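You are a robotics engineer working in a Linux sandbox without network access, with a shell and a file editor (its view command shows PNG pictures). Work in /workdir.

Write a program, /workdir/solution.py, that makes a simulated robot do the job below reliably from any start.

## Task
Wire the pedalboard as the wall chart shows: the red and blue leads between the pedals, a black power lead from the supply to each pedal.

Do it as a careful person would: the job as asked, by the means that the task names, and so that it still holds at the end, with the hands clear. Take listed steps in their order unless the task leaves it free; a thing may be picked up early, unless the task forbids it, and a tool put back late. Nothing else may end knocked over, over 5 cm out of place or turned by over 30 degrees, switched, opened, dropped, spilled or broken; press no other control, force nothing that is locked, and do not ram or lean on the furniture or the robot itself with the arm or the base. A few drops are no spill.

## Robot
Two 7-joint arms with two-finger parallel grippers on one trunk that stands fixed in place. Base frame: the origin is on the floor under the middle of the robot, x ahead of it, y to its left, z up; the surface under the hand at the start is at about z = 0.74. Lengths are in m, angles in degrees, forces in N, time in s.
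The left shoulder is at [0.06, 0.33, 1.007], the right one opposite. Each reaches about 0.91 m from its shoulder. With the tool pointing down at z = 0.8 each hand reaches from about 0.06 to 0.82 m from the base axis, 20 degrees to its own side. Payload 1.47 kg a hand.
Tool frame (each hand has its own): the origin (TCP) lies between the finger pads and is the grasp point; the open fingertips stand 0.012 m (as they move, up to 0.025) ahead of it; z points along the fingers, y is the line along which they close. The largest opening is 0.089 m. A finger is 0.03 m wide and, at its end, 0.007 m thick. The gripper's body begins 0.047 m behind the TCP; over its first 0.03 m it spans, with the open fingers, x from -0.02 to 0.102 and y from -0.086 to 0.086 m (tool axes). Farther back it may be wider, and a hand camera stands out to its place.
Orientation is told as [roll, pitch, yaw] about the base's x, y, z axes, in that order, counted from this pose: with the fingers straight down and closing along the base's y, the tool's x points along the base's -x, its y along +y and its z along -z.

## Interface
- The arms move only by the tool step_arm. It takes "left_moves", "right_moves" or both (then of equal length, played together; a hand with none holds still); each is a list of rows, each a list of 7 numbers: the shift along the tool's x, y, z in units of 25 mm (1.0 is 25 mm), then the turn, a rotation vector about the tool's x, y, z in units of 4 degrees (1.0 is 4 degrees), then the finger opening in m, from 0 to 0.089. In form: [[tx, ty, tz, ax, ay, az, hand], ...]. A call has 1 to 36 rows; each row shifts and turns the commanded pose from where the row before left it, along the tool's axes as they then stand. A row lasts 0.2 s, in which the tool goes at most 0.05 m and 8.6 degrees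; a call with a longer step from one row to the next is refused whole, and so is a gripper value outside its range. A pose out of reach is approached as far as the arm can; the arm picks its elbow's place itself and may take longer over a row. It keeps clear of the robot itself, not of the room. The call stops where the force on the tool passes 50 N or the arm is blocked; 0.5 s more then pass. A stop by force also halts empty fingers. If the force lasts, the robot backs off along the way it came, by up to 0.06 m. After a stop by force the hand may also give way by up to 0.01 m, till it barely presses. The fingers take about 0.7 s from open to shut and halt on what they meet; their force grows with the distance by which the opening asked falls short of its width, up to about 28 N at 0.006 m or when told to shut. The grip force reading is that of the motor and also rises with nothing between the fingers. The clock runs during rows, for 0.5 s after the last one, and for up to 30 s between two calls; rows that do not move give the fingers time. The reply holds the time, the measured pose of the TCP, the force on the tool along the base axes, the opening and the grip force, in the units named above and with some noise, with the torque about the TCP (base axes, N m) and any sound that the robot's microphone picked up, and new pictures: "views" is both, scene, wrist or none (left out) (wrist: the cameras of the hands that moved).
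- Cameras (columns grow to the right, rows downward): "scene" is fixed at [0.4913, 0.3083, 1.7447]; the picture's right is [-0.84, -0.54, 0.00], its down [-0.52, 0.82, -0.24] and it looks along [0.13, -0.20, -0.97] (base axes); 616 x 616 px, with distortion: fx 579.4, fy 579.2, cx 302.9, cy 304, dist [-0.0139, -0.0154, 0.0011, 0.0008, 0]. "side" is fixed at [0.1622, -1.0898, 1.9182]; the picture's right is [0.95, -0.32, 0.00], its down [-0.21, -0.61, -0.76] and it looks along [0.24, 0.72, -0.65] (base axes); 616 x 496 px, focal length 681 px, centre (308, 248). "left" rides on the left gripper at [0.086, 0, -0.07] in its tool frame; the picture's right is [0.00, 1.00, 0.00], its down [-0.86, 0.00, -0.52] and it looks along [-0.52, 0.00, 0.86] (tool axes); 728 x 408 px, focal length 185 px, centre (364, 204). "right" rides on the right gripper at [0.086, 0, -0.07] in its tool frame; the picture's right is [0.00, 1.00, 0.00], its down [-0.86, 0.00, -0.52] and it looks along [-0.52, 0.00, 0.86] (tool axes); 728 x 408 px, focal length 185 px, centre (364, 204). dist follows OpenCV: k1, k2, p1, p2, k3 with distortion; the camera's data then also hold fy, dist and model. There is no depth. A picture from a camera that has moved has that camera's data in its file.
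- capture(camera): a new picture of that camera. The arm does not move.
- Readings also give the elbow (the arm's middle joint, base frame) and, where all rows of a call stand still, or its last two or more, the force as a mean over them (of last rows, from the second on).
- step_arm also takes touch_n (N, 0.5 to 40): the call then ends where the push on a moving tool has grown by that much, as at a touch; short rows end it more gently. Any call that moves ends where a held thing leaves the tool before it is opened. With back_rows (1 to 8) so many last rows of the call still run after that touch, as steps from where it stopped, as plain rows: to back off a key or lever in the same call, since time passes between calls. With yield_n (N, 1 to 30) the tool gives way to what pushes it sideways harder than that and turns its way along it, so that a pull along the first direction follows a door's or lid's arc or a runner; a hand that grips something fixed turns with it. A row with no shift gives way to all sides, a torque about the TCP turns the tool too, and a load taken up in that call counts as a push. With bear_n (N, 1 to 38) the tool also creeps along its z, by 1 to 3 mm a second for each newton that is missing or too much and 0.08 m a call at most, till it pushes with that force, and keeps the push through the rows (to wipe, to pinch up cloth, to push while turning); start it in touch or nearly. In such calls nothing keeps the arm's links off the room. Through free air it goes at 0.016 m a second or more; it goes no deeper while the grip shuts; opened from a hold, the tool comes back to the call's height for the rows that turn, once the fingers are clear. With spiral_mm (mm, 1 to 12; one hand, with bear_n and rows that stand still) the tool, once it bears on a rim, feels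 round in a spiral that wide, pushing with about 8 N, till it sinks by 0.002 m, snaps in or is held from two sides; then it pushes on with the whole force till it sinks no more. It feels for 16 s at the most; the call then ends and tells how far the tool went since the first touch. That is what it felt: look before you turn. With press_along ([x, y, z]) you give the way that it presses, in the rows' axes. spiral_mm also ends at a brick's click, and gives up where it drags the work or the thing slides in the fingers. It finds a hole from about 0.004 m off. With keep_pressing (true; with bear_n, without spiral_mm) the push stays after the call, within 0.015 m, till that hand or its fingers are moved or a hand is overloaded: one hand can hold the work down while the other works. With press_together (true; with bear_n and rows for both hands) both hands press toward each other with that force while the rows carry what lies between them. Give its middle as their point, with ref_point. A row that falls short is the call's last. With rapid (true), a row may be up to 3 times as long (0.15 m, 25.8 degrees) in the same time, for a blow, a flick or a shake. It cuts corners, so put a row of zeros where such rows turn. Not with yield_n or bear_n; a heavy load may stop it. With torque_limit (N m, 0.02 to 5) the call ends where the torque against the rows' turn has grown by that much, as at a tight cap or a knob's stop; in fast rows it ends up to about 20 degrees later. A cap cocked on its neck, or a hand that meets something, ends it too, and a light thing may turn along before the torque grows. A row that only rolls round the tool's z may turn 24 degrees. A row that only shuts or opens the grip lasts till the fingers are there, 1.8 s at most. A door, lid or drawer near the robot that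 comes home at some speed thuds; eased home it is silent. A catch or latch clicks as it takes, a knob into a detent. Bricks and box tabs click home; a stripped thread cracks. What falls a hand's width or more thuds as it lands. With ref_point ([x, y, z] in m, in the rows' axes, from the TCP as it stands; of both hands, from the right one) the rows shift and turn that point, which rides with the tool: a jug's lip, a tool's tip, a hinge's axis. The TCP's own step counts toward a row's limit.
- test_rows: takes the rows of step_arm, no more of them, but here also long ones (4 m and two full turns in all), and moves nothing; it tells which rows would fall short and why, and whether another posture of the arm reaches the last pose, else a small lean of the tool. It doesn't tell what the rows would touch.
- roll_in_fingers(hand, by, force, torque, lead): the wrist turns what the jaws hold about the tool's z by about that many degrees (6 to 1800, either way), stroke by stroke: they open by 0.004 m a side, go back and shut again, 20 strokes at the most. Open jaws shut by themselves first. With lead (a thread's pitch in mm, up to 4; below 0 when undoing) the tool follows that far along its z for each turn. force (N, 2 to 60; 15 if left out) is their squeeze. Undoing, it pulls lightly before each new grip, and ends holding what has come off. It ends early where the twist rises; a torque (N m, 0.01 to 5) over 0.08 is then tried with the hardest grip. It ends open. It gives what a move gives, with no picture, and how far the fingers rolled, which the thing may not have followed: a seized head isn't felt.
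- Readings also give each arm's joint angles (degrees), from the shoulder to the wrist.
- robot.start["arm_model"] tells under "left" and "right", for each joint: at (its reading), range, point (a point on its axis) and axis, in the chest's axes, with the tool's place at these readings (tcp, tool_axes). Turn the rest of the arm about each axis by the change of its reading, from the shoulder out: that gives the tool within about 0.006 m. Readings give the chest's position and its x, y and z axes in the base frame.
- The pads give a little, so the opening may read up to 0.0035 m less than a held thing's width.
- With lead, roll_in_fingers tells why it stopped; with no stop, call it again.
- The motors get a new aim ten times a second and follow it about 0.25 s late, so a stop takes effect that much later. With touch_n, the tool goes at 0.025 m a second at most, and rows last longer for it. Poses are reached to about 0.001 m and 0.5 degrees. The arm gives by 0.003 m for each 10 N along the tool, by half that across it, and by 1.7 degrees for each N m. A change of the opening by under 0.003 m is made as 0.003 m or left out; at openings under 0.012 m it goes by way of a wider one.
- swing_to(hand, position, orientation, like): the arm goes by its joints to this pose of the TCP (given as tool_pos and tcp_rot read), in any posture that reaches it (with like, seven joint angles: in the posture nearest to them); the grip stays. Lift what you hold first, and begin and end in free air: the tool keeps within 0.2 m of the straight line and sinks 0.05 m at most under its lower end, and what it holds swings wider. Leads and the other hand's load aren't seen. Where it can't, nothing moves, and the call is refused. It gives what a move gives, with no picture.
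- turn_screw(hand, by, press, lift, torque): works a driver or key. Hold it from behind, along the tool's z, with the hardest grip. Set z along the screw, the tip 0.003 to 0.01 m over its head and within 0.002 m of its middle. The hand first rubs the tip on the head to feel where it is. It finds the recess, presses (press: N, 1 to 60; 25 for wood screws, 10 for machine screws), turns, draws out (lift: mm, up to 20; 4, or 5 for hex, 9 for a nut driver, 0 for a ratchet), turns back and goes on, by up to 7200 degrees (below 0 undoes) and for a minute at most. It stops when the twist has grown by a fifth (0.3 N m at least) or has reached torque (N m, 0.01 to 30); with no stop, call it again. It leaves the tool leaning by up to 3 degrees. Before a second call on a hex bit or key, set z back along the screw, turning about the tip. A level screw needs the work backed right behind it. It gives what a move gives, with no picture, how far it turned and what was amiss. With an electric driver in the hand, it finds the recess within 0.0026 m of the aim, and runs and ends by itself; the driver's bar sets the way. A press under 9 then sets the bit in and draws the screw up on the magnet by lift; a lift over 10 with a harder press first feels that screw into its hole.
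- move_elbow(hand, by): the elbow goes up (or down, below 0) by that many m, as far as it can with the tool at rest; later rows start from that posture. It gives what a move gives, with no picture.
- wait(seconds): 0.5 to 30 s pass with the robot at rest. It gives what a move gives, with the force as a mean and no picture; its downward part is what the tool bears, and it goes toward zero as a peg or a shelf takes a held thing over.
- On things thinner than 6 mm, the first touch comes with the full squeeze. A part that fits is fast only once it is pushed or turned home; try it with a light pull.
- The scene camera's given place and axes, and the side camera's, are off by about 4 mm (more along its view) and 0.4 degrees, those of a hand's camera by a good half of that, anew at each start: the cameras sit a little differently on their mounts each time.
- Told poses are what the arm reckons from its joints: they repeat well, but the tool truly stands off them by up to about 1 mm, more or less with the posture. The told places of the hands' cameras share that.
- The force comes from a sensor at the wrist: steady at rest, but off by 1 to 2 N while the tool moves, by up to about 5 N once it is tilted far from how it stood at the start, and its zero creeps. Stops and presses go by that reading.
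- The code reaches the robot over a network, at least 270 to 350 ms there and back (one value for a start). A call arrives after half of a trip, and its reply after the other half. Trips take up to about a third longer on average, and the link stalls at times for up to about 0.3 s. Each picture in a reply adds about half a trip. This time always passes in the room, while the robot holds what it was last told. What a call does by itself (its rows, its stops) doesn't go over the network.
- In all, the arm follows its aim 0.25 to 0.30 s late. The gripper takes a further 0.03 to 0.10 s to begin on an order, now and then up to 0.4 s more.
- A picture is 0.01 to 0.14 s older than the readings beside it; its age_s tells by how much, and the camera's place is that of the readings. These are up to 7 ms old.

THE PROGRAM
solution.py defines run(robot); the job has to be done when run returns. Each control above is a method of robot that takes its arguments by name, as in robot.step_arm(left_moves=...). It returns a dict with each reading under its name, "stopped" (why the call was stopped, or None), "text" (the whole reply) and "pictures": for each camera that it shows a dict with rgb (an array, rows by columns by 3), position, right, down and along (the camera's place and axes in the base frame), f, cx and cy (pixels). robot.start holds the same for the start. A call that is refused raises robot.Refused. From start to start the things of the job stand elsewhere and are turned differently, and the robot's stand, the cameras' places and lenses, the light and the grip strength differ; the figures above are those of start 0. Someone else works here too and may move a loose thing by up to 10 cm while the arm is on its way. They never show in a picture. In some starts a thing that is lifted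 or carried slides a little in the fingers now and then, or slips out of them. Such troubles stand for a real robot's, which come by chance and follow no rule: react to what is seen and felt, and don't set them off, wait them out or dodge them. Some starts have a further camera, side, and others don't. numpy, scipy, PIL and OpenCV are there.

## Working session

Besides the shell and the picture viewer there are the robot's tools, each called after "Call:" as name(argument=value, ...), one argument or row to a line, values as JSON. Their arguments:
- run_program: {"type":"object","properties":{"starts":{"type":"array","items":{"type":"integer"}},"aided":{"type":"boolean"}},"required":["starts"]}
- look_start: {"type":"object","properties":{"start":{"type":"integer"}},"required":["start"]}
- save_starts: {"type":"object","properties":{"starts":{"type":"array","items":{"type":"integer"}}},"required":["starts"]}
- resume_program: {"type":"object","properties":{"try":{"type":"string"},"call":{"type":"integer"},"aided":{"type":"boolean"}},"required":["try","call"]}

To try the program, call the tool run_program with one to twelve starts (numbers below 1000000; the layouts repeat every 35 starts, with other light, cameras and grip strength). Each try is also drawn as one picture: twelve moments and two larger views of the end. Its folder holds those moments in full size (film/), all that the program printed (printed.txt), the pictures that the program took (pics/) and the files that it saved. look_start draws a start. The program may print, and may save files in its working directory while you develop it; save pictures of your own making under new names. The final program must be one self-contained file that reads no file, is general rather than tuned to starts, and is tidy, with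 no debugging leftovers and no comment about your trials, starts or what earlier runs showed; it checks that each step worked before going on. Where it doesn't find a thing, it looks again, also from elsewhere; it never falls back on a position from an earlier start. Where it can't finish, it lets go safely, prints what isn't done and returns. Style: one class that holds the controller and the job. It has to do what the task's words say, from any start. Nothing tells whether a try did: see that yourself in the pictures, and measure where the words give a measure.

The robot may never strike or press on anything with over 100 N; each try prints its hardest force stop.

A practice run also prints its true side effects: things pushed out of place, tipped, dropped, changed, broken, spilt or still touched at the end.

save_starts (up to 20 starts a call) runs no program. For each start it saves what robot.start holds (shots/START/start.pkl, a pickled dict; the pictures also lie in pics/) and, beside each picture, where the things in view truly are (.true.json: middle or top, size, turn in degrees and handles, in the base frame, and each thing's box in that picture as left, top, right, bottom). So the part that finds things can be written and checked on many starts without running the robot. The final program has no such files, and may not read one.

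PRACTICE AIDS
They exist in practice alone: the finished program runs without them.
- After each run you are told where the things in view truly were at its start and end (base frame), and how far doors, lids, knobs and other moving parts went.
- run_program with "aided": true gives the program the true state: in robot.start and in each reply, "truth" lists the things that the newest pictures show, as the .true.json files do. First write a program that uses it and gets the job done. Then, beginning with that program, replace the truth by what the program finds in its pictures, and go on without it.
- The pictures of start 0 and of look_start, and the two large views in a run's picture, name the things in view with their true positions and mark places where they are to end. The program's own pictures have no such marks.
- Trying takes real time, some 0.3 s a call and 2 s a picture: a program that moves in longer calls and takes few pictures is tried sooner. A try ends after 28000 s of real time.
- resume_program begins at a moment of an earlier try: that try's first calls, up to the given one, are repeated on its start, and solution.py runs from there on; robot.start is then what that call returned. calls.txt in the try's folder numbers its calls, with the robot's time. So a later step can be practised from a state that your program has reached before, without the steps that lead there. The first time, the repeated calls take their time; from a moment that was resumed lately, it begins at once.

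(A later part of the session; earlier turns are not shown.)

```bash
cd /workdir && cat src/b_see.py
```

```text
    # ------------------------------------------------------------------ pictures

    def views_of(self, reply):
        """The reply's pictures, each with a mask of what the camera's own hand leaves free."""
        views = []
        for name, picture in reply["pictures"].items():
            free = np.ones(picture["rgb"].shape[:2], np.float32)
            if name in SIDE:
                gap = 810 * reply[name + "_grip_width"]
                hand = np.array([(0, 204), (0, 131), (1.1 * gap - 5, 131), (0.9 * gap - 5, 66),
                                 (gap - 5, 16), (gap + 20, 16), (gap + 62, 81),
                                 (0.6 * gap + 175, 141), (270, 204)])
                for side in (1, -1):
                    corners = hand * [side, 1] + [picture["cx"], picture["cy"]]
                    cv2.fillPoly(free, [corners.astype(np.int32)], 0)
            views.append(dict(
                name=name, rgb=picture["rgb"].astype(np.float32), free=free, mixes={},
                eye=np.array(picture["position"], float), f=picture["f"],
                axes=np.array([picture["right"], picture["down"], picture["along"]], float),
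                centre=np.array([picture["cx"], picture["cy"]]) - 0.5))
        return views

    def project(self, view, points, mounts=None):
        """Pixels of points, with the camera's mounting error; far off for points behind it."""
        mount = (mounts or self.mounts).get(view["name"], np.zeros(6))
        axes = Rotation.from_rotvec(mount[3:]).as_matrix() @ view["axes"]
        ray = (points - view["eye"] - mount[:3] @ view["axes"]) @ axes.T
        return ray[..., :2] / np.maximum(ray[..., 2:], 1e-3) * view["f"] + view["centre"]

    def measure_edges(self, view, pose, mounts, reach):
        """Finds the board's outline in a picture, within reach (m) of where the pose puts it.

        Gives the points in view, the edge's pixel and normal at each, and a weight."""
        found = [(np.zeros((0, 3)), np.zeros((0, 2)), np.zeros((0, 2)), np.zeros(0))]
        for mix, points, along, outward in self.board_outline(local(pose, view["eye"])):
            depth = (place(pose, points) - view["eye"]) @ view["axes"][2]
            if not (depth > 0.04).any():
                continue
            if mix not in view["mixes"]:
                view["mixes"][mix] = cv2.GaussianBlur(view["rgb"] @ np.float32(mix), (0, 0), 0.7)
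            pixels, ahead, outside = (self.project(view, place(pose, points + 0.001 * step), mounts)
                                      for step in (0, along, outward))
            tangent = unit(ahead - pixels)
            normal = tangent[:, ::-1] * [1, -1]
            normal *= np.sign(((outside - pixels) * normal).sum(1, keepdims=True))
            span = max(2.5, reach * view["f"] / np.median(depth[depth > 0.04]))
            steps = np.arange(-span - 1, span + 1.01, 0.5)
            lines = pixels[:, None] + steps[:, None] * normal[:, None]
            profile = sum(sample(view["mixes"][mix], lines + k * tangent[:, None])
                          for k in (-1.2, 0, 1.2)) / 3
            fall, steps = profile[:, :-4] - profile[:, 4:], steps[2:-2]
            best = np.argmax(fall * np.exp(-0.5 * (steps / span) ** 2), 1).clip(1, len(steps) - 2)
            before, peak, after = (fall[np.arange(len(best)), best + k] for k in (-1, 0, 1))
            shift = steps[best] + 0.25 * (before - after) / np.minimum(
                before - 2 * peak + after, -1e-6)
            is_edge = (peak >= before) & (peak >= after) & (peak > 4)
            weight = is_edge * peak / (abs(peak) + 12)
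            seen = (depth > 0.04) & (sample(view["free"], lines).min(1) > 0.99)
            edge = pixels + (is_edge * shift)[:, None] * normal
            found.append((points[seen], edge[seen], normal[seen], weight[seen]))
        return [np.concatenate(part) for part in zip(*found)]

    def align(self, views, pose, calibrate):
        """Fits the board's pose to its edges, and with calibrate the hand cameras' mounting errors.

        Gives both, the number of outline points that agree, and their share of those in view."""
        hands = list(SIDE) if calibrate else []
        scale = np.r_[0.05, 0.05, 0, 0, 0, 10, np.tile([0.0025, 0.0025, 0.003, 0.004, 0.004, 0.004], len(hands))]
        start = np.r_[pose, np.zeros(6 * len(hands))]

        def unpack(state):
            values = start + scale * state
            return values[:6], dict(zip(hands, values[6:].reshape(-1, 6))) or self.mounts

        def misses(state):
            fitted, mounts = unpack(state)
            return np.concatenate([((self.project(view, place(fitted, points), mounts) - edge) * normal).sum(1)
                                   for view, (points, edge, normal, _) in zip(views, edges)])

        state = np.zeros(len(scale))
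        for reach in (0.008, 0.005, 0.004, 0.003, 0.002, 0.002):
            edges = [self.measure_edges(view, *unpack(state), reach) for view in views]
            weight, miss = np.concatenate([e[3] for e in edges]), misses(state)
            slope = np.stack([(misses(state + 1e-4 * step) - miss) / 1e-4
                              for step in np.eye(len(state))], 1)
            change = np.zeros(len(state))
            for _ in range(8):
                trust = weight / (1 + ((miss + slope @ change) / max(0.5, 150 * reach)) ** 2)
                change = -np.linalg.solve(slope.T @ (trust[:, None] * slope) + np.eye(len(state)),
                                          slope.T @ (trust * miss) + state)
            state += change
        agree = int(((abs(misses(state)) < 0.9) & (weight > 0)).sum())
        return *unpack(state), agree, agree / max(len(weight), 1)

    # ------------------------------------------------------------------ seeing the board

    @staticmethod
    def board_outline(eye, names=tuple(UNITS)):
        """Points on the units' silhouettes as seen from eye, with directions along and out."""
        outline = []
        for name in names:
            box, mix = UNITS[name]
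            facing = np.array([eye < box[0], eye > box[1]])
            points, along = [], []
            for a, i, j in itertools.product(range(3), (0, 1), (0, 1)):
                b, c = (a + 1) % 3, (a + 2) % 3
                if facing[i, b] != facing[j, c]:
                    count = int((box[1, a] - box[0, a]) / 0.007)
                    edge = np.linspace(box[0], box[1], count + 2)[1:-1]
                    edge[:, b], edge[:, c] = box[i, b], box[j, c]
                    points += list(edge)
                    along += [np.eye(3)[a]] * count
            points, along = np.array(points), np.array(along)
            shown = np.ones(len(points), bool)
            for other in set(UNITS) - {name}:
                cuts = (UNITS[other][0][:, None] + [[[-0.002]], [[0.002]]] - points) / (eye - points)
                enter, leave = cuts.min(0).max(1), cuts.max(0).min(1)
                shown &= (enter > leave) | (leave < 0)
            outward = unit(np.cross(along, points - eye))
            outward *= np.sign(((points - box.mean(0)) * outward).sum(1, keepdims=True))
            outline.append((mix, points[shown], along[shown], outward[shown]))
        return outline

    def search_board(self, views):
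        """The board's rough pose, from the green and the orange pedal side by side."""
        hues = []
        for view in views:
            logs = np.log(cv2.GaussianBlur(view["rgb"], (0, 0), 1.0) + 6)
            redness = logs[..., 0] - logs[..., 1]
            for name, hue in (("compressor", ramp(-redness, 0.15, 0.4)),
                              ("overdrive", ramp(redness, 0.5, 0.8))):
                hues.append((view, name, cv2.GaussianBlur((hue - 0.3) * view["free"], (0, 0), 1.0)))
        pose = np.array([0.65, 0.1, TABLE, 0, 0, 0])
        for fine, spans, steps in ((False, (0.3, 0.39, 42), (0.015, 0.015, 6)),
                                   (True, (0.045, 0.021, 21), (0.003, 0.003, 1.2))):
            xs, ys, yaws = (middle + np.arange(-span, span + 1e-6, step)
                            for middle, span, step in zip(pose[[0, 1, 5]], spans, steps))
            places = grid(xs, ys, [TABLE])
            score = np.zeros((len(yaws), len(places)))
            for view, name, hue in hues:
                if fine:
                    _, rim, _, outward = self.board_outline(local(pose, view["eye"]), [name])[0]
                    points = np.r_[(rim - 0.004 * outward)[::2], (rim + 0.004 * outward)[::2]]
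                    signs = np.repeat([1, -1], len(points) // 2)
                else:
                    low, high = UNITS[name][0]
                    points = low + grid((0.03, 0.25, 0.5, 0.9), (0.1, 0.5, 0.9), [1]) * (high - low)
                    signs = np.ones(len(points))
                for row, yaw in zip(score, yaws):
                    turned = place(np.array([0, 0, 0, 0, 0, yaw]), points)
                    row += warp(hue, self.project(view, places[:, None] + turned)) @ signs
            turn, spot = np.unravel_index(score.argmax(), score.shape)
            pose = np.r_[places[spot], 0, 0, yaws[turn]]
        return pose

    def fit_board(self, views, calibrate=False):
        """Updates the board's pose from these views, whether it has stayed or been moved."""
        fits = [self.align(views, guess, calibrate) for guess in (self.board, self.search_board(views))]
        pose, mounts, agree, share = fits[int(fits[1][2] > 1.2 * fits[0][2])]
        self.fit_quality = [(a, round(s, 2), *(1e3 * (p - self.board)[:2]).round().tolist()) for p, _, a, s in fits]
        if agree < 20 or share < 0.25:
            raise Setback("the board was not found")
        self.board, self.mounts = pose, mounts

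    # ------------------------------------------------------------------ seeing plugs

    def colour_maps(self, views, low, high, height=0.007):
        """How red, blue and black each cell between two corners looks, at a height over the table.

        The board is left out, and so are the plugs in it that stand over that height."""
        xs, ys = np.arange(low[0], high[0], CELL), np.arange(low[1], high[1], CELL)
        cells = np.stack(np.meshgrid(xs, ys, [TABLE + height], indexing="ij"), -1)[:, :, 0]
        disc = cv2.getStructuringElement(cv2.MORPH_ELLIPSE, (19, 19))
        sums, total = np.zeros((3, len(xs), len(ys))), 0.0
        for view in views:
            free = view["free"].copy()
            for near, far in self.solids() if height < SOCKET_HEIGHT else BOARD_SOLIDS:
                corners = place(self.board, grid((near[0], far[0]), np.linspace(near[1], far[1], 12),
                                                 (near[2], far[2])))
                corners = corners[(corners - view["eye"]) @ view["axes"][2] > 0.015]
                if len(corners) > 2:
                    hull = cv2.convexHull(self.project(view, corners).astype(np.int32))
                    cv2.fillConvexPoly(free, hull, 0)
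            pixels = self.project(view, cells)
            steep = ramp(unit(view["eye"] - cells)[..., 2], 0.3, 1.0)
            weight = (warp(free, pixels) > 0.99) * steep ** 4
            if weight.max() < 0.01:
                continue
            top = warp(cv2.GaussianBlur(view["rgb"], (0, 0), 0.5), pixels) + 2
            tints = top[weight > 0.2 * weight.max()]
            r, g, b = np.moveaxis(top / np.median(tints / tints[:, 1:2], 0), -1, 0)
            light = cv2.morphologyEx(cv2.GaussianBlur(g, (0, 0), 1.0), cv2.MORPH_CLOSE, disc)
            yellow = cv2.GaussianBlur(ramp((g - b) / (g + 0.1 * light), 0.3, 0.45), (0, 0), 2.0)
            cloth = cv2.morphologyEx(np.float32(yellow > 0.6), cv2.MORPH_CLOSE, disc)
            red, blue = ramp((r - g) / light, 0.15, 0.7), ramp((b - r) / light, 0.3, 0.8)
            black = ramp(1 - r / light, 0.2, 0.75) * (1 - blue)
            sums += weight * np.array([red, blue, black]) * (1 - cv2.dilate(cloth, np.ones((7, 7))))
            total += weight
        maps = np.float32(sums / np.maximum(total, 1e-4))
        return dict(zip(PLUGS, maps), corner=np.array(low[:2]))

    def solids(self):
        """Boxes, in the board's axes, round the board and the plugs that sit in it."""
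        boxes = list(BOARD_SOLIDS)
        for socket in self.seated:
            plug = PLUGS[socket.colour]
            size = np.array([plug["half"] + 0.005, plug["radius"], plug["radius"]])
            middle = np.array([FACE - size[0], socket.y, SOCKET_HEIGHT])
            boxes.append([middle - size, middle + size])
        return np.array(boxes)

    @staticmethod
    def read_map(maps, colour, points):
        return warp(maps[colour], ((points[..., :2] - maps["corner"]) / CELL)[..., ::-1])

    def plug_scores(self, maps, colour, spots, heading):
        """How well the map shows a plug's body, with a cable behind it, at each spot."""
        radius, half = PLUGS[colour]["radius"], PLUGS[colour]["half"]
        across = np.arange(-0.006, 0.0061, CELL)

        def read(along, aside):
            turned = place(np.array([0, 0, 0, 0, 0, heading]), grid(along, aside, [0]))
            return self.read_map(maps, colour, spots[:, None] + turned).reshape(len(spots), len(along), -1)

        body, tail = np.linspace(0.002 - half, half - 0.002, 6), half + np.array([0.012, 0.019, 0.026, 0.033])
        parts = ((1.0, body, radius - 0.002), (-0.6, body, radius + 0.0045),
                 (-0.4, (half + 0.004, half + 0.007), 0.0045), (-0.25, (-half - 0.012, -half - 0.02), 0.0065))
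        behind, ahead = (read(sign * tail, across).max(2).mean(1) for sign in (-1, 1))
        return (sum(share * read(along, (-aside, aside)).mean((1, 2)) for share, along, aside in parts)
                + 0.6 * np.minimum(behind - 0.7, 0) - 0.2 * ahead)

    def find_plugs(self, maps, colour):
        """Poses of the plugs of one colour that lie on the table, each with a score, best first."""
        radius, half = PLUGS[colour]["radius"], PLUGS[colour]["half"]
        solid = cv2.GaussianBlur(maps[colour], (0, 0), 0.003 / CELL)
        spots = np.argwhere(solid > 0.5)[:20000] * CELL + maps["corner"]
        if not len(spots):
            return []
        spots = np.c_[spots, np.full(len(spots), TABLE + radius)]
        headings = np.arange(0, 360, 6.0)
        scores = np.array([self.plug_scores(maps, colour, spots, heading) for heading in headings])
        best, plugs = scores.max(0), []
        while best.max() > 0.2 and len(plugs) < 10:
            spot = best.argmax()
            plugs.append((np.r_[spots[spot], 0, 0, headings[scores[:, spot].argmax()]], best[spot]))
            apart = local(plugs[-1][0], spots)
            best[np.hypot(apart[:, 0] / (2.2 * half), apart[:, 1] / (1.6 * radius)) < 1] = 0
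        return plugs

    def find_in_socket(self, maps, socket):
        """Where a plug that stands in the socket has its middle, and the score for that."""
        plug = PLUGS[socket.colour]
        offsets = grid(np.arange(-0.003, plug["pin"] + 0.003, 0.0005), (-0.001, 0, 0.001), [0])
        spots = place(self.before_board(plug["half"], socket.y, SOCKET_HEIGHT, 0, self.board[5]), -offsets)
        scores = self.plug_scores(maps, socket.colour, spots, self.board[5])
        return spots[scores.argmax()], scores.max()

    def trace(self, maps, plug):
        """Follows a black cable from its plug for one lead's length, straight on at crossings.

        Gives the point reached and the share of the way along which a cable was seen."""
        stride, bends = 0.005, grid(np.arange(-24, 25, 3), np.arange(-15, 16, 1.5))
        angles = np.radians(bends[:, :1] + bends[:, 1:] * np.arange(7))
        arcs = stride * np.cumsum(np.exp(1j * angles), 1)
        effort = 0.0004 * bends[:, 0] ** 2 + 0.003 * bends[:, 1] ** 2
        heading = -np.exp(1j * np.radians(plug[5]))
        here, seen = complex(*plug[:2]) + 0.02 * heading, []
        for _ in range(round((CABLE + 0.01) / stride)):
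            ahead = here + heading * arcs
            dark = ramp(self.read_map(maps, "black", np.stack([ahead.real, ahead.imag], -1)), 0.1, 0.6)
            best = np.argmax(dark.mean(1) - effort)
            here, heading = ahead[best, 0], heading * arcs[best, 0] / stride
            seen.append(dark[best, 0] > 0.4)
        return np.array([here.real, here.imag]), np.mean(seen)

    def find_front(self, view, plug):
        """Moves a power plug's pose along its axis to where the dark body meets the bright pin."""
        along = np.arange(-0.016, 0.0161, 0.0005)
        probes = place(plug, grid(POWER["half"] + 0.001 + along, np.linspace(-0.0045, 0.0045, 7), [0]))
        light = np.log(sample(view["rgb"][..., 0], self.project(view, probes)) + 10)
        rise = np.correlate(light.reshape(len(along), -1).mean(1), [-1] * 4 + [0] + [1] * 4)
        return shifted(plug, ahead=along[4 + rise.argmax()])
```

```bash
cd /workdir && cat src/c_move.py src/dev1.py; cat mk.py nt.sh
```

```text
    # ------------------------------------------------------------------ moving

    def pose(self, hand):
        """The hand's pose, its yaw counted on with the last joint so that turns stay in range."""
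        pose = np.r_[self.now[hand + "_tool_pos"], self.now[hand + "_tcp_rot"]]
        pose[5] = wrap(pose[5], SIDE[hand] * (self.now[hand + "_joint angles"][6] + 175))
        return pose

    def force(self, hand):
        return np.array(self.now[hand + "_wrist_force"], float)

    def rows(self, hand, waypoints, step, turn):
        rows, here = [], self.aim[hand]
        for goal in waypoints:
            way = goal - here
            count = math.ceil(max(np.linalg.norm(way[:3]) / step, np.linalg.norm(way[3:]) / turn, 1))
            for there in np.linspace(here, goal, count + 1)[1:]:
                axes = axes_of(here) @ TOOL
                spin = Rotation.from_matrix(axes.T @ axes_of(there) @ TOOL).as_rotvec()
                row = [*((there - here)[:3] @ axes / 0.025), *(np.degrees(spin) / 4), self.opening[hand]]
                rows.append([float(value) for value in row])
                here = there
        return rows

    def move(self, paths, step=0.04, turn=7.5, free=True, views="none", **options):
        """Takes each hand through its waypoints. A free move has to arrive."""
        moves = {hand: self.rows(hand, path, step, turn) for hand, path in paths.items()}
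        count = max(map(len, moves.values()))
        for hand, rows in moves.items():
            rows += [[0.0] * 6 + [self.opening[hand]]] * (count - len(rows))
        for first in range(0, count, 36):
            self.now = self.robot.step_arm(
                **{hand + "_moves": rows[first:first + 36] for hand, rows in moves.items()},
                views=views if first + 36 >= count else "none", **options)
            if self.now["stopped"]:
                break
        late = []
        for hand, path in paths.items():
            short = path[-1] - self.pose(hand)
            far = np.linalg.norm(short[:3]) > 0.008 or np.linalg.norm(short[3:]) > 4
            if self.now["stopped"] or (free and far):
                self.aim[hand] = self.pose(hand)
                late.append(hand)
            else:
                self.aim[hand] = path[-1] - (0.3 * short if free else 0)
        if free and late:
            raise Setback(f"the {' and '.join(late)} hand did not arrive ({self.now['stopped']})")

    def grip(self, hand, opening):
        self.opening[hand] = opening
        self.now = self.robot.step_arm(**{hand + "_moves": [[0.0] * 6 + [opening]]})
        return self.now[hand + "_grip_width"]

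    def look(self, paths):
        self.move(paths, views="wrist")
        return self.views_of(self.now)

    def before_board(self, distance, y, height, pitch=0.0, yaw=0.0):
        """A pose that far in front of the sockets, at that y on the board and height over the table."""
        return np.r_[place(self.board, [FACE - distance, y, height]), 0, pitch, yaw]

    def go_home(self):
        """Swings each arm, from well over the table, into its home posture."""
        for hand, (pose, angles) in HOME.items():
            if abs(np.subtract(self.now[hand + "_joint angles"], angles)).max() > 4:
                self.rise(hand)
                self.now = self.robot.swing_to(hand=hand, position=pose[:3].tolist(),
                                               orientation=pose[3:].tolist(), like=angles)
                self.aim[hand] = self.pose(hand) if self.now["stopped"] else pose
                if self.now["stopped"]:
                    raise Setback(f"the {hand} arm was stopped ({self.now['stopped']})")
        return True

    def rise(self, hand):
        """Draws a low hand back along its fingers, then up over everything on the table."""
        if self.aim[hand][2] < TABLE + 0.17:
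            clear = shifted(self.aim[hand], up=0.04)
            above = np.r_[clear[:2], TABLE + 0.2, 0, 0, clear[5]]
            self.move({hand: [clear, above]}, step=0.025, free=False)
    def note(self, *what):
        def short(v):
            if isinstance(v, np.ndarray) and len(v) == 6:
                return "[" + " ".join("%.1f" % x for x in v * [1e3, 1e3, 1e3, 1, 1, 1]) + "]"
            return "%.4f" % v if isinstance(v, float) else str(v)
        with open("notes.txt", "a") as f:
            f.write("%d t=%.0f " % (self.robot.count, self.now["time_s"]) + " ".join(map(short, what)) + "\n")


class Logged:
    def __init__(self, robot):
        self.inner, self.start, self.Refused, self.count = robot, robot.start, robot.Refused, 0
        self.write("start", {}, robot.start)

    def write(self, name, args, reply):
        import json
        entry = {k: v for k, v in reply.items() if k != "pictures"}
        entry.update(call=name, n=self.count, args=args, pics=list(reply.get("pictures", {})))
        with open("log.jsonl", "a") as f:
            f.write(json.dumps(entry, default=lambda v: np.asarray(v).tolist()) + "\n")

    def __getattr__(self, name):
        def call(**args):
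            reply = getattr(self.inner, name)(**args)
            self.count += 1
            self.write(name, args, reply)
            return reply
        return call


def run(robot):
    job = PedalboardJob(Logged(robot))
    job.work()
    print("time", job.now["time_s"])
import sys,glob
parts=['a_head','a_init','b_see','c_move','d_job']+sys.argv[2:]
import os
open(sys.argv[1],'w').write(''.join(open(f'/workdir/src/{p}.py').read() for p in parts if os.path.exists(f'/workdir/src/{p}.py')))
#!/bin/bash
# nt.sh RUN START [filter]
grep -v -E " (${3:-landed|merits|plan|fits|grasp|sockets|refit}) " /workdir/runs/$(printf %03d $1)_start$2/notes.txt | sed 's/)*: the force on the tool changed.*/T/; s/)*: it sank and bears again, or i.*/S/; s/ 740.0 0.0 0.0//; s/ 0.0 0.0 0.0//; s/  */ /g' | uniq | cut -c1-150
```

```bash
cd /workdir && cat src/d_job.py | sed -n 1,215p
```

```text
    # ------------------------------------------------------------------ looking round

    def lookouts(self, distance, shift, height=0.213, pitch=5, yaws=(180, -180)):
        """Poses from which the two hands' cameras see the board and the table before it."""
        left = min(0.17, 0.3 - self.board[1])
        return {"left": [self.before_board(distance, shift + left, height, pitch, yaws[0])],
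                "right": [self.before_board(distance, shift - 0.2, height, pitch, yaws[1])]}

    def unfold(self):
        """Takes the hands apart, turning the way that their last joints allow, and home."""
        paths = {}
        for hand, side in SIDE.items():
            yaw = self.aim[hand][5]
            paths[hand] = [np.array([0.46, 0.2 * side, 1.02, 0, 0, yaw + 45 * np.sign(180 * side - yaw)])]
        self.move(paths)
        return self.go_home()

    def calibrate(self):
        """Finds the board, and the hand cameras' mounting errors from two opposite views of it."""
        self.go_home()
        distance, shift = ((0.05, -0.03), (0.1, -0.08), (0.02, 0.0))[next(self.looks) % 3]
        views = self.look(self.lookouts(distance, shift, 0.17, 20))
        views += self.look(self.lookouts(distance + 0.035, shift, 0.185, 15, (40, -10)))
        self.fit_board(views, calibrate=True)
        self.note("calibrated", self.board, self.fit_quality, *self.mounts.values())
        return True

    def survey(self):
        """Updates the board's pose; gives pictures from over the sockets and from farther back."""
        self.go_home()
        self.opening = dict.fromkeys(SIDE, WIDE)
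        back, shift = ((-0.02, -0.02), (0, 0), (0.03, -0.04))[next(self.looks) % 3]
        over = self.look(self.lookouts(0.1, shift))
        self.fit_board(over)
        return over, self.look(self.lookouts(0.19 + back, shift - 0.08))

    def check_sockets(self, views):
        """Takes back sockets whose plug has come loose; gives the plugs that are only part way in."""
        maps = self.colour_maps(views, self.board[:2] - 0.3, self.board[:2] + 0.3, SOCKET_HEIGHT)
        part_way, seen = {}, []
        for socket in self.tries:
            spot, score = self.find_in_socket(maps, socket)
            gap = FACE - local(self.board, spot)[0] - PLUGS[socket.colour]["half"]
            seen.append("%.0f/%.2f" % (1e3 * gap, score))
            if score < -0.15 or (score > 0.45 and gap > 0.012):
                self.seated.discard(socket)
            if socket not in self.seated and score > (-0.1 if socket in self.caught else 0.45):
                part_way[socket] = spot
        self.note("sockets", self.board, *seen, self.fit_quality)
        return part_way

    # ------------------------------------------------------------------ choosing a plug

    def choose_patch_plugs(self, maps, socket, partner):
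        plugs = self.find_plugs(maps, socket.colour)
        if partner in self.seated:
            anchor = self.before_board(0.015, partner.y, 0)
            return [plug for plug, _ in plugs if math.dist(plug[:2], anchor[:2]) < 0.23][:1]
        plugs = [plug for plug, score in plugs[:2] if score > 0.6 * plugs[0][1]]
        return sorted(plugs, key=lambda plug: abs(local(self.board, plug[:3])[1] - socket.y + 0.05))

    def choose_power_plugs(self, maps, socket, partner):
        found = self.find_plugs(maps, "black")
        if not found:
            return []
        plugs = np.array([plug for plug, _ in found])
        ends, cables = map(np.array, zip(*(self.trace(maps, plug) for plug in plugs)))
        merit = np.array([score for _, score in found]) + cables
        leads_to = ramp(np.linalg.norm(ends[:, None] - plugs[:, :2], axis=2), 0.05, 0.02)
        leads_to *= 1 - np.eye(len(plugs))
        if partner in self.seated:
            anchor = self.before_board(0.02, partner.y, 0)[:2]
            merit += ramp(np.linalg.norm(ends - anchor, axis=1), 0.15, 0.05)
            merit -= 0.5 * ((leads_to + leads_to.T) * (merit > 1.3)).max(1)
            merit -= 3 * (np.linalg.norm(plugs[:, :2] - anchor, axis=1) > CABLE + 0.06)
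            if self.other_end is not None:
                merit += 0.7 * ramp(np.linalg.norm(plugs[:, :2] - self.other_end, axis=1), 0.05, 0.015)
            self.note("merits", *["(%d %d) %.2f" % (*(1e3 * p[:2]), m) for p, m in zip(plugs, merit)])
            return [plugs[merit.argmax()]]
        pairs = np.minimum(merit[:, None] + merit + 0.7 * (leads_to + leads_to.T), 4.0)
        pairs += plugs[:, :1] + plugs[:, 0]
        apart = np.linalg.norm(plugs[:, None, :2] - plugs[:, :2], axis=2)
        pairs -= 3 * ((apart < 0.05) | (apart > CABLE + 0.06))
        pair = np.unravel_index(pairs.argmax(), pairs.shape)
        first, second = sorted(plugs[list(pair)], key=lambda plug: -SIDE[socket.hand] * plug[1])
        self.other_end = second[:2]
        return [first]

    # ------------------------------------------------------------------ planning a grip and a way

    @staticmethod
    def hand_at(hold, plug):
        """The pose of the hand when the plug that it holds has this pose."""
        lean = -plug[3:5] if hold.turn else plug[3:5]
        return np.r_[place(plug, hold.offset), lean, wrap(plug[5] + hold.turn, 180 * SIDE[hold.hand])]

    @staticmethod
    def in_range(hand, pose):
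        """Whether the hand reaches a pose, with its last joint in range and its camera off the wall."""
        ahead, outward = pose[:2] * [1, SIDE[hand]] - SHOULDER
        joint = SIDE[hand] * pose[5] - math.degrees(math.atan2(outward, ahead))
        return (math.hypot(ahead, outward) < REACH and 35 < joint < (345 if hand == "left" else 322)
                and pose[1] + np.interp(pose[5], (185, 235), (0.06, 0.11)) < WALL)

    def clear_roll(self, hold, plug):
        """The least roll round the plug with which the hand stays off the board, if any."""
        ahead, aside, over = CAMERA_HOUSING
        hull = [(x, side * (AJAR / 2 + thick), height) for side in (1, -1)
                for x in (-0.015, 0, 0.015) for height, thick in FINGER_FLANK]
        hull = np.r_[hull, grid((-ahead, -ahead / 2), (-aside, aside), [over])] - [0, 0, FINGERTIP]
        boxes = self.solids()
        for roll in (0, 4, -4, 8, -8, 12, -12):
            hand = self.hand_at(hold, np.r_[plug[:3], roll, plug[4:]])
            points = local(self.board, place(hand, hull))[:, None]
            if np.maximum(boxes[:, 0] - points, points - boxes[:, 1]).max(2).min() > 0.003:
                return roll
        return None

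    def on_bend(self, anchor, bend, height):
        """The pose of a patch lead's free plug when the cable bends by that angle from its socket."""
        reach = 0.2 * np.exp(1j * np.radians(bend) * np.linspace(-0.3, 1.2, 40).clip(0, 1)).mean()
        return self.before_board(reach.real, anchor.y - reach.imag, height, 0, self.board[5] + 180 + bend)

    def way_for(self, plug, socket, partner, direct):
        """Poses that take a plug, without straining its lead, toward the socket if direct, else
        to a spot on the table from which it can be taken there."""
        radius = PLUGS[socket.colour]["radius"]
        x, y, _ = local(self.board, plug[:3])
        way = [shifted(plug, up=0.02), np.r_[place(plug, [-0.02, 0, 0.07]), 0, 0, plug[5]]]
        if socket.colour != "black" and partner in self.seated:
            bend = wrap(plug[5] - self.board[5] - 180, 60 * np.sign(partner.y - y))
            goal = (120 if direct else 55) * np.sign(partner.y - socket.y)
            bends = np.linspace(bend, goal, math.ceil(abs(goal - bend) / 40) + 1)[1:]
            way += [self.on_bend(partner, angle, 0.07) for angle in bends]
            return way if direct else way + [self.on_bend(partner, goal, radius)]
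        if not direct:
            y += np.clip(plug[1], *((0.05, 0.3) if socket.hand == "left" else (-0.14, -0.04))) - plug[1]
            distance, heading = np.clip(FACE - x, 0.15, 0.22), 90 if wrap(plug[5]) > 0 else -90
            return way + [self.before_board(distance, y, height, 0, heading) for height in (0.07, radius)]
        if socket.colour != "black":
            return way + [self.before_board(0.125, socket.y - 0.09, 0.21, 0, 55)]
        if partner not in self.seated and self.other_end[1] > 0.365:
            return way + [way[-1] - [0, self.other_end[1] - 0.34, 0, 0, 0, 0]]
        return way

    def plan(self, plugs, socket, partner):
        """Chooses a plug and a hold, and tells whether the plug can go straight to the socket.

        For that the hand's camera has to be on the side of the tip, where it is over the board."""
        hands = sorted(SIDE, key=lambda hand: hand != socket.hand)
        choices = [(socket.hand, 180, True)] + [(hand, turn, False) for hand in hands for turn in (0, 180)]
        for (hand, turn, direct), plug in itertools.product(choices, plugs):
            hold = Hold(hand, socket.colour, turn, PLUGS[socket.colour]["grip"])
            way = self.way_for(plug, socket, partner, direct)
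            if (all(self.in_range(hand, self.hand_at(hold, pose)) for pose in [plug] + way)
                    and self.clear_roll(hold, plug) is not None):
                return plug, hold, direct
        raise Setback(f"no loose {socket.colour} plug is in sight and in reach")

    # ------------------------------------------------------------------ picking up and carrying

    def measure_plug(self, plug, hold, tipped):
        """Looks at the plug from close by, from its side and along it.

        A patch plug is tipped onto its tip by a cable that comes down from a socket."""
        hand, colour = hold.hand, hold.colour
        self.opening[hand] = AJAR
        above = np.r_[self.hand_at(hold, plug)[:2], TABLE + 0.1, 0, 0, self.hand_at(hold, plug)[5]]
        asides = [above + [0, 0, 0, 0, 0, turn] for turn in (-90, 90)]
        asides = sorted((pose for pose in asides if self.in_range(hand, pose)),
                        key=lambda pose: abs(abs(pose[5]) - 170))
        views = [self.look({hand: [pose]})[0] for pose in asides[:1] + [above]]
        maps = self.colour_maps(views, plug[:2] - 0.09, plug[:2] + 0.09)
        for seen, score in self.find_plugs(maps, colour):
            ahead, left, _ = local(plug, seen[:3])
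            if score > 0.3 and abs(ahead) < 0.025 and abs(left) < 0.012 and abs(wrap(seen[5] - plug[5])) < 30:
                break
        else:
            raise Setback(f"the {colour} plug is no longer there")
        if colour == "black":
            seen = self.find_front(views[0], seen)
        elif tipped:
            seen += [0, 0, 0.0018, 0, 7.5, 0]
        seen[3] = self.clear_roll(hold, seen) or 0
        self.note("fits", plug, seen, score)
        return seen

    def pick_up(self, plug, hold):
        """Grips the plug's body with the fingertips just off the table, or over a cable beside it."""
        hand, colour = hold.hand, hold.colour
        lean = (AJAR / 2 + 0.007) * abs(math.sin(math.radians(plug[3])))
        goal = shifted(self.hand_at(hold, plug), up=max(lean - 0.0007, 0))
        self.move({hand: [shifted(goal, up=0.05)]}, step=0.025)
        self.move({hand: [goal]}, step=0.003, free=False, touch_n=4)
        self.note("landed", goal, self.pose(hand) - goal)
        if local(goal, self.pose(hand)[:3])[2] > 0.0035:
            raise Setback(f"the fingers landed on something beside the {colour} plug")
        for second in (False, True):
            if second:
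                self.grip(hand, AJAR)
                self.move({hand: [shifted(goal, up=0.003)]})
            width = self.grip(hand, 0.0)
            self.note("grasp", plug, width)
            if -0.0015 < width - 2 * PLUGS[colour]["radius"] < 0.001:
                self.hold = hold._replace(offset=local(plug, self.pose(hand)[:3]) * [1, 0, 1])
                return
        raise Setback(f"the grip on the {colour} plug is {1000 * width:.1f} mm wide")

    def carry(self, poses, **options):
        """Takes the held plug through these poses, and checks that it is still there."""
        hand, colour = self.hold.hand, self.hold.colour
        try:
            self.move({hand: [self.hand_at(self.hold, pose) for pose in poses]}, **options)
        finally:
            if self.now[hand + "_grip_width"] < 2 * PLUGS[colour]["radius"] - 0.003:
```

```bash
cd /workdir && cat src/d_job.py | sed -n 215,420p; ls runs/021_start121 runs/021_start121/pics | head -80
```

```text
            if self.now[hand + "_grip_width"] < 2 * PLUGS[colour]["radius"] - 0.003:
                self.way_back = []
                raise Setback(f"the {colour} plug slipped out of the fingers")

    def let_go(self, hand):
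        """Lays a plug that is still held down at the end of its way back, and lifts the open hand."""
        way, self.way_back = self.way_back[::-1], []
        try:
            if way[1:]:
                self.carry(way[:-1], step=0.02, free=False)
            if way:
                self.carry(way[-1:], step=0.003, free=False, touch_n=4)
        finally:
            if self.opening[hand] == 0:
                self.grip(hand, LOOSE)
            self.rise(hand)

    # ------------------------------------------------------------------ plugging in

    def at_socket(self, socket, depth, height=SOCKET_HEIGHT):
        """A plug's pose with its tip that deep in the socket, rolled toward a far shoulder."""
        plug, side = PLUGS[socket.colour], SIDE[socket.hand]
        pose = self.before_board(plug["half"] + plug["pin"] - depth, socket.y, height, 0, self.board[5])
        x, y = self.before_board(0.02, socket.y, 0)[:2]
        pose[3] = -side * np.clip(500 * (math.dist((x, side * y), SHOULDER) - 0.67), 0, 20)
        return pose

    def bring_over(self, socket, way):
        """Takes the hand to a spot over and before the socket, and checks the board from there."""
        for _ in range(3):
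            ready = self.at_socket(socket, -0.015, 0.09)
            self.carry(way + [ready], step=0.03, views="wrist")
            self.fit_board(self.views_of(self.now))
            self.note("refit", self.board, self.at_socket(socket, -0.015, 0.09) - ready, self.fit_quality)
            if math.dist(ready[:3], self.at_socket(socket, -0.015, 0.09)[:3]) < 0.015:
                return ready
            way = []
        raise Setback("the board does not stay in one place")

    def held(self, pose):
        """The pose of the plug in a hand that has this pose, its camera on the side of the tip."""
        return np.r_[place(pose, self.hold.offset * [1, 1, -1]), -pose[3:5], wrap(pose[5] - 180)]

    def progress(self, socket):
        """How deep the plug is in the socket, and how far left and up of it, going by the hand."""
        spot = local(self.at_socket(socket, 0), self.held(self.pose(socket.hand))[:3])
        self.note("at", (1e3 * spot).round(1), self.force(socket.hand), self.now.get("heard") or "",
                  (self.now["stopped"] or "")[28:60])
        return spot

    def push(self, socket, depth, step=0.003, **options):
        """Aims the plug straight on to that depth."""
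        mouth, plug = self.at_socket(socket, 0), self.held(self.aim[socket.hand])
        plug[:3] = place(mouth, [depth, *local(mouth, plug[:3])[1:]])
        self.carry([plug], step=step, free=False, **options)
        self.listen(socket)

    def ease(self, back=0.0):
        """Takes the load off the plug, and draws it back by that much."""
        self.carry([shifted(self.held(self.pose(self.hold.hand)), ahead=-back)], free=False)

    def listen(self, socket):
        if "snap" in (self.now.get("heard") or ""):
            self.seated.add(socket)

    def find_mouth(self, socket):
        """Brings the tip into the socket, feeling round for it where it meets the rim."""
        hand, idle = socket.hand, self.force(socket.hand)
        self.push(socket, PLUGS[socket.colour]["pin"] + 0.003, touch_n=5)
        depth = self.progress(socket)[0]
        if depth < 0.005 and socket not in self.seated:
            self.now = self.robot.step_arm(**{hand + "_moves": [[0.0] * 7] * 3}, bear_n=6, spiral_mm=6,
                                           press_along=[1, 0, 0])
            self.aim[hand] = self.pose(hand) - np.r_[self.force(hand) - idle, 0, 0, 0] / STIFFNESS
            self.listen(socket)
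            if self.progress(socket)[0] < min(depth + 0.0015, 0.003) and socket not in self.seated:
                raise Setback(f"the plug did not find {socket.name}")

    def slide_in(self, socket):
        """Levels a patch plug whose tip is in the mouth, and slides it in up to the catch.

        The hand stands higher or lower than planned mostly because the plug is tilted in it."""
        depth, left, up = self.progress(socket)
        level = shifted(self.at_socket(socket, depth), left=left, up=0.25 * up)
        level[4] = -math.degrees(0.75 * up / 0.04)
        self.carry([level], free=False)
        self.push(socket, PATCH["pin"], touch_n=7)
        if self.progress(socket)[0] < 0.006:
            raise Setback(f"the plug binds in the mouth of {socket.name}")

    def press_home(self, socket):
        """Takes the plug past the catch in one quick push, against which the board stays put."""
        plug = PLUGS[socket.colour]
        for _ in range(2):
            if socket not in self.seated:
                goal = max(self.progress(socket)[0] + plug["catch"], plug["pin"]) + 0.006
                self.ease(back=0.003)
                self.push(socket, goal, step=0.05)
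                self.progress(socket)
                self.ease()

    def insert(self, socket):
        """Plugs the held plug in. Where that fails it is drawn out again, unless the catch holds it."""
        self.carry([self.at_socket(socket, -0.013), self.at_socket(socket, -0.008)], step=0.015)
        self.way_back.append(self.at_socket(socket, -0.015))
        self.find_mouth(socket)
        if socket.colour != "black" and socket not in self.seated:
            self.slide_in(socket)
        self.press_home(socket)
        if socket not in self.seated:
            self.push(socket, -0.01, touch_n=5)
            self.progress(socket)
            if self.now["stopped"]:
                self.caught.add(socket)
                self.way_back = []
            raise Setback(f"the plug did not snap into {socket.name}")
        self.way_back = []

    # ------------------------------------------------------------------ the job

    def make_room(self, hand):
        self.move({idle: [HOME[idle][0]] for idle in SIDE if idle != hand})

    def connect(self, views, socket, partner):
        """One try at plugging one end of a lead into a socket; partner is the other end's socket."""
        maps = self.colour_maps(views, (self.board[0] - 0.45, -0.5), (self.board[0] + 0.05, 0.56))
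        choose = self.choose_power_plugs if socket.colour == "black" else self.choose_patch_plugs
        plugs = choose(maps, socket, partner)
        plug, hold, direct = self.plan(plugs, socket, partner)
        self.note("plan", plug, hold.hand, hold.turn, direct)
        self.make_room(hold.hand)
        try:
            plug = self.measure_plug(plug, hold, tipped=partner in self.seated)
            self.pick_up(plug, hold)
            way = self.way_for(plug, socket, partner, direct)
            if socket.colour == "black" and partner not in self.seated:
                self.other_end = self.other_end - [0, max(way[1][1] - way[-1][1] - 0.015, 0)]
            elif socket.colour == "black" and not direct:
                self.other_end = way[-1][:2]
            if direct:
                self.way_back = [plug] + way
                self.way_back += [self.bring_over(socket, way)]
                self.insert(socket)
            else:
                self.way_back = way[:-3:-1]
                self.carry(way[:-1], step=0.03)
        finally:
            self.let_go(hold.hand)

    def finish(self, socket, spot):
        """Grips a plug that hangs part way in its socket, levels it and presses it home."""
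        hand, plug = socket.hand, PLUGS[socket.colour]
        self.hold = Hold(hand, socket.colour, 180, plug["grip"])
        self.caught.discard(socket)
        self.make_room(hand)
        self.opening[hand] = LOOSE
        try:
            self.bring_over(socket, [])
            depth = min(local(self.at_socket(socket, 0), spot)[0], plug["pin"] - plug["catch"])
            self.pick_up(self.at_socket(socket, depth) - [0, 0, 0.0013, 0, 3, 0], self.hold)
            self.caught.add(socket)
            self.carry([self.at_socket(socket, depth)], free=False)
            self.press_home(socket)
        finally:
            self.let_go(hand)

    def advance(self):
        """Looks at the table and works at the first open socket; tells whether there was none left."""
        over, before = self.survey()
        part_way = self.check_sockets(over)
        for lead in WIRING:
            socket, partner = sorted(lead, key=lambda socket: socket in self.seated)
            if socket not in self.seated and self.tries[socket] < TRIES:
                self.tries[socket] += 1
                self.note("socket", socket.name)
                if socket in part_way:
                    self.finish(socket, part_way[socket])
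                else:
                    self.connect(over + before, socket, partner)
                return False
        return True

    def repeat(self, step, times):
        """Does a step till it tells that it is done, going on after setbacks."""
        for _ in range(times):
            try:
                if step():
                    return True
            except (Setback, self.robot.Refused) as setback:
                print(f"Setback: {str(setback)[:110]}")
                self.note("SETBACK", str(setback)[:110])
        return False

    def work(self):
        checked = self.repeat(self.unfold, 2) and self.repeat(self.calibrate, 4) and self.repeat(self.advance, 40)
        self.repeat(self.go_home, 3)
        missing = [socket.name for lead in WIRING for socket in lead if socket not in self.seated]
        if missing:
            print("Not done: no plug is home in", ", ".join(missing))
        else:
            print("All ten plugs are home." if checked else "Not done: the last check of the plugs.")
runs/021_start121:
calls.txt
film
film.png
log.jsonl
notes.txt
pics
printed.txt
solution.py

runs/021_start121/pics:
000_left.json
000_left.png
000_right.json
000_right.png
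000_scene.json
000_scene.png
000_side.json
000_side.png
005_left.json
005_left.png
005_right.json
005_right.png
007_left.json
007_left.png
007_right.json
007_right.png
012_left.json
012_left.png
012_right.json
012_right.png
013_left.json
013_left.png
013_right.json
013_right.png
016_left.json
016_left.png
018_left.json
018_left.png
024_left.json
024_left.png
040_left.json
040_left.png
040_right.json
040_right.png
041_left.json
041_left.png
041_right.json
041_right.png
044_left.json
044_left.png
046_left.json
046_left.png
052_left.json
052_left.png
067_left.json
067_left.png
067_right.json
067_right.png
069_left.json
069_left.png
069_right.json
069_right.png
071_left.json
071_left.png
073_left.json
073_left.png
078_left.json
078_left.png
092_left.json
092_left.png
092_right.json
092_right.png
094_left.json
094_left.png
094_right.json
094_right.png
096_left.json
096_left.png
098_left.json
```

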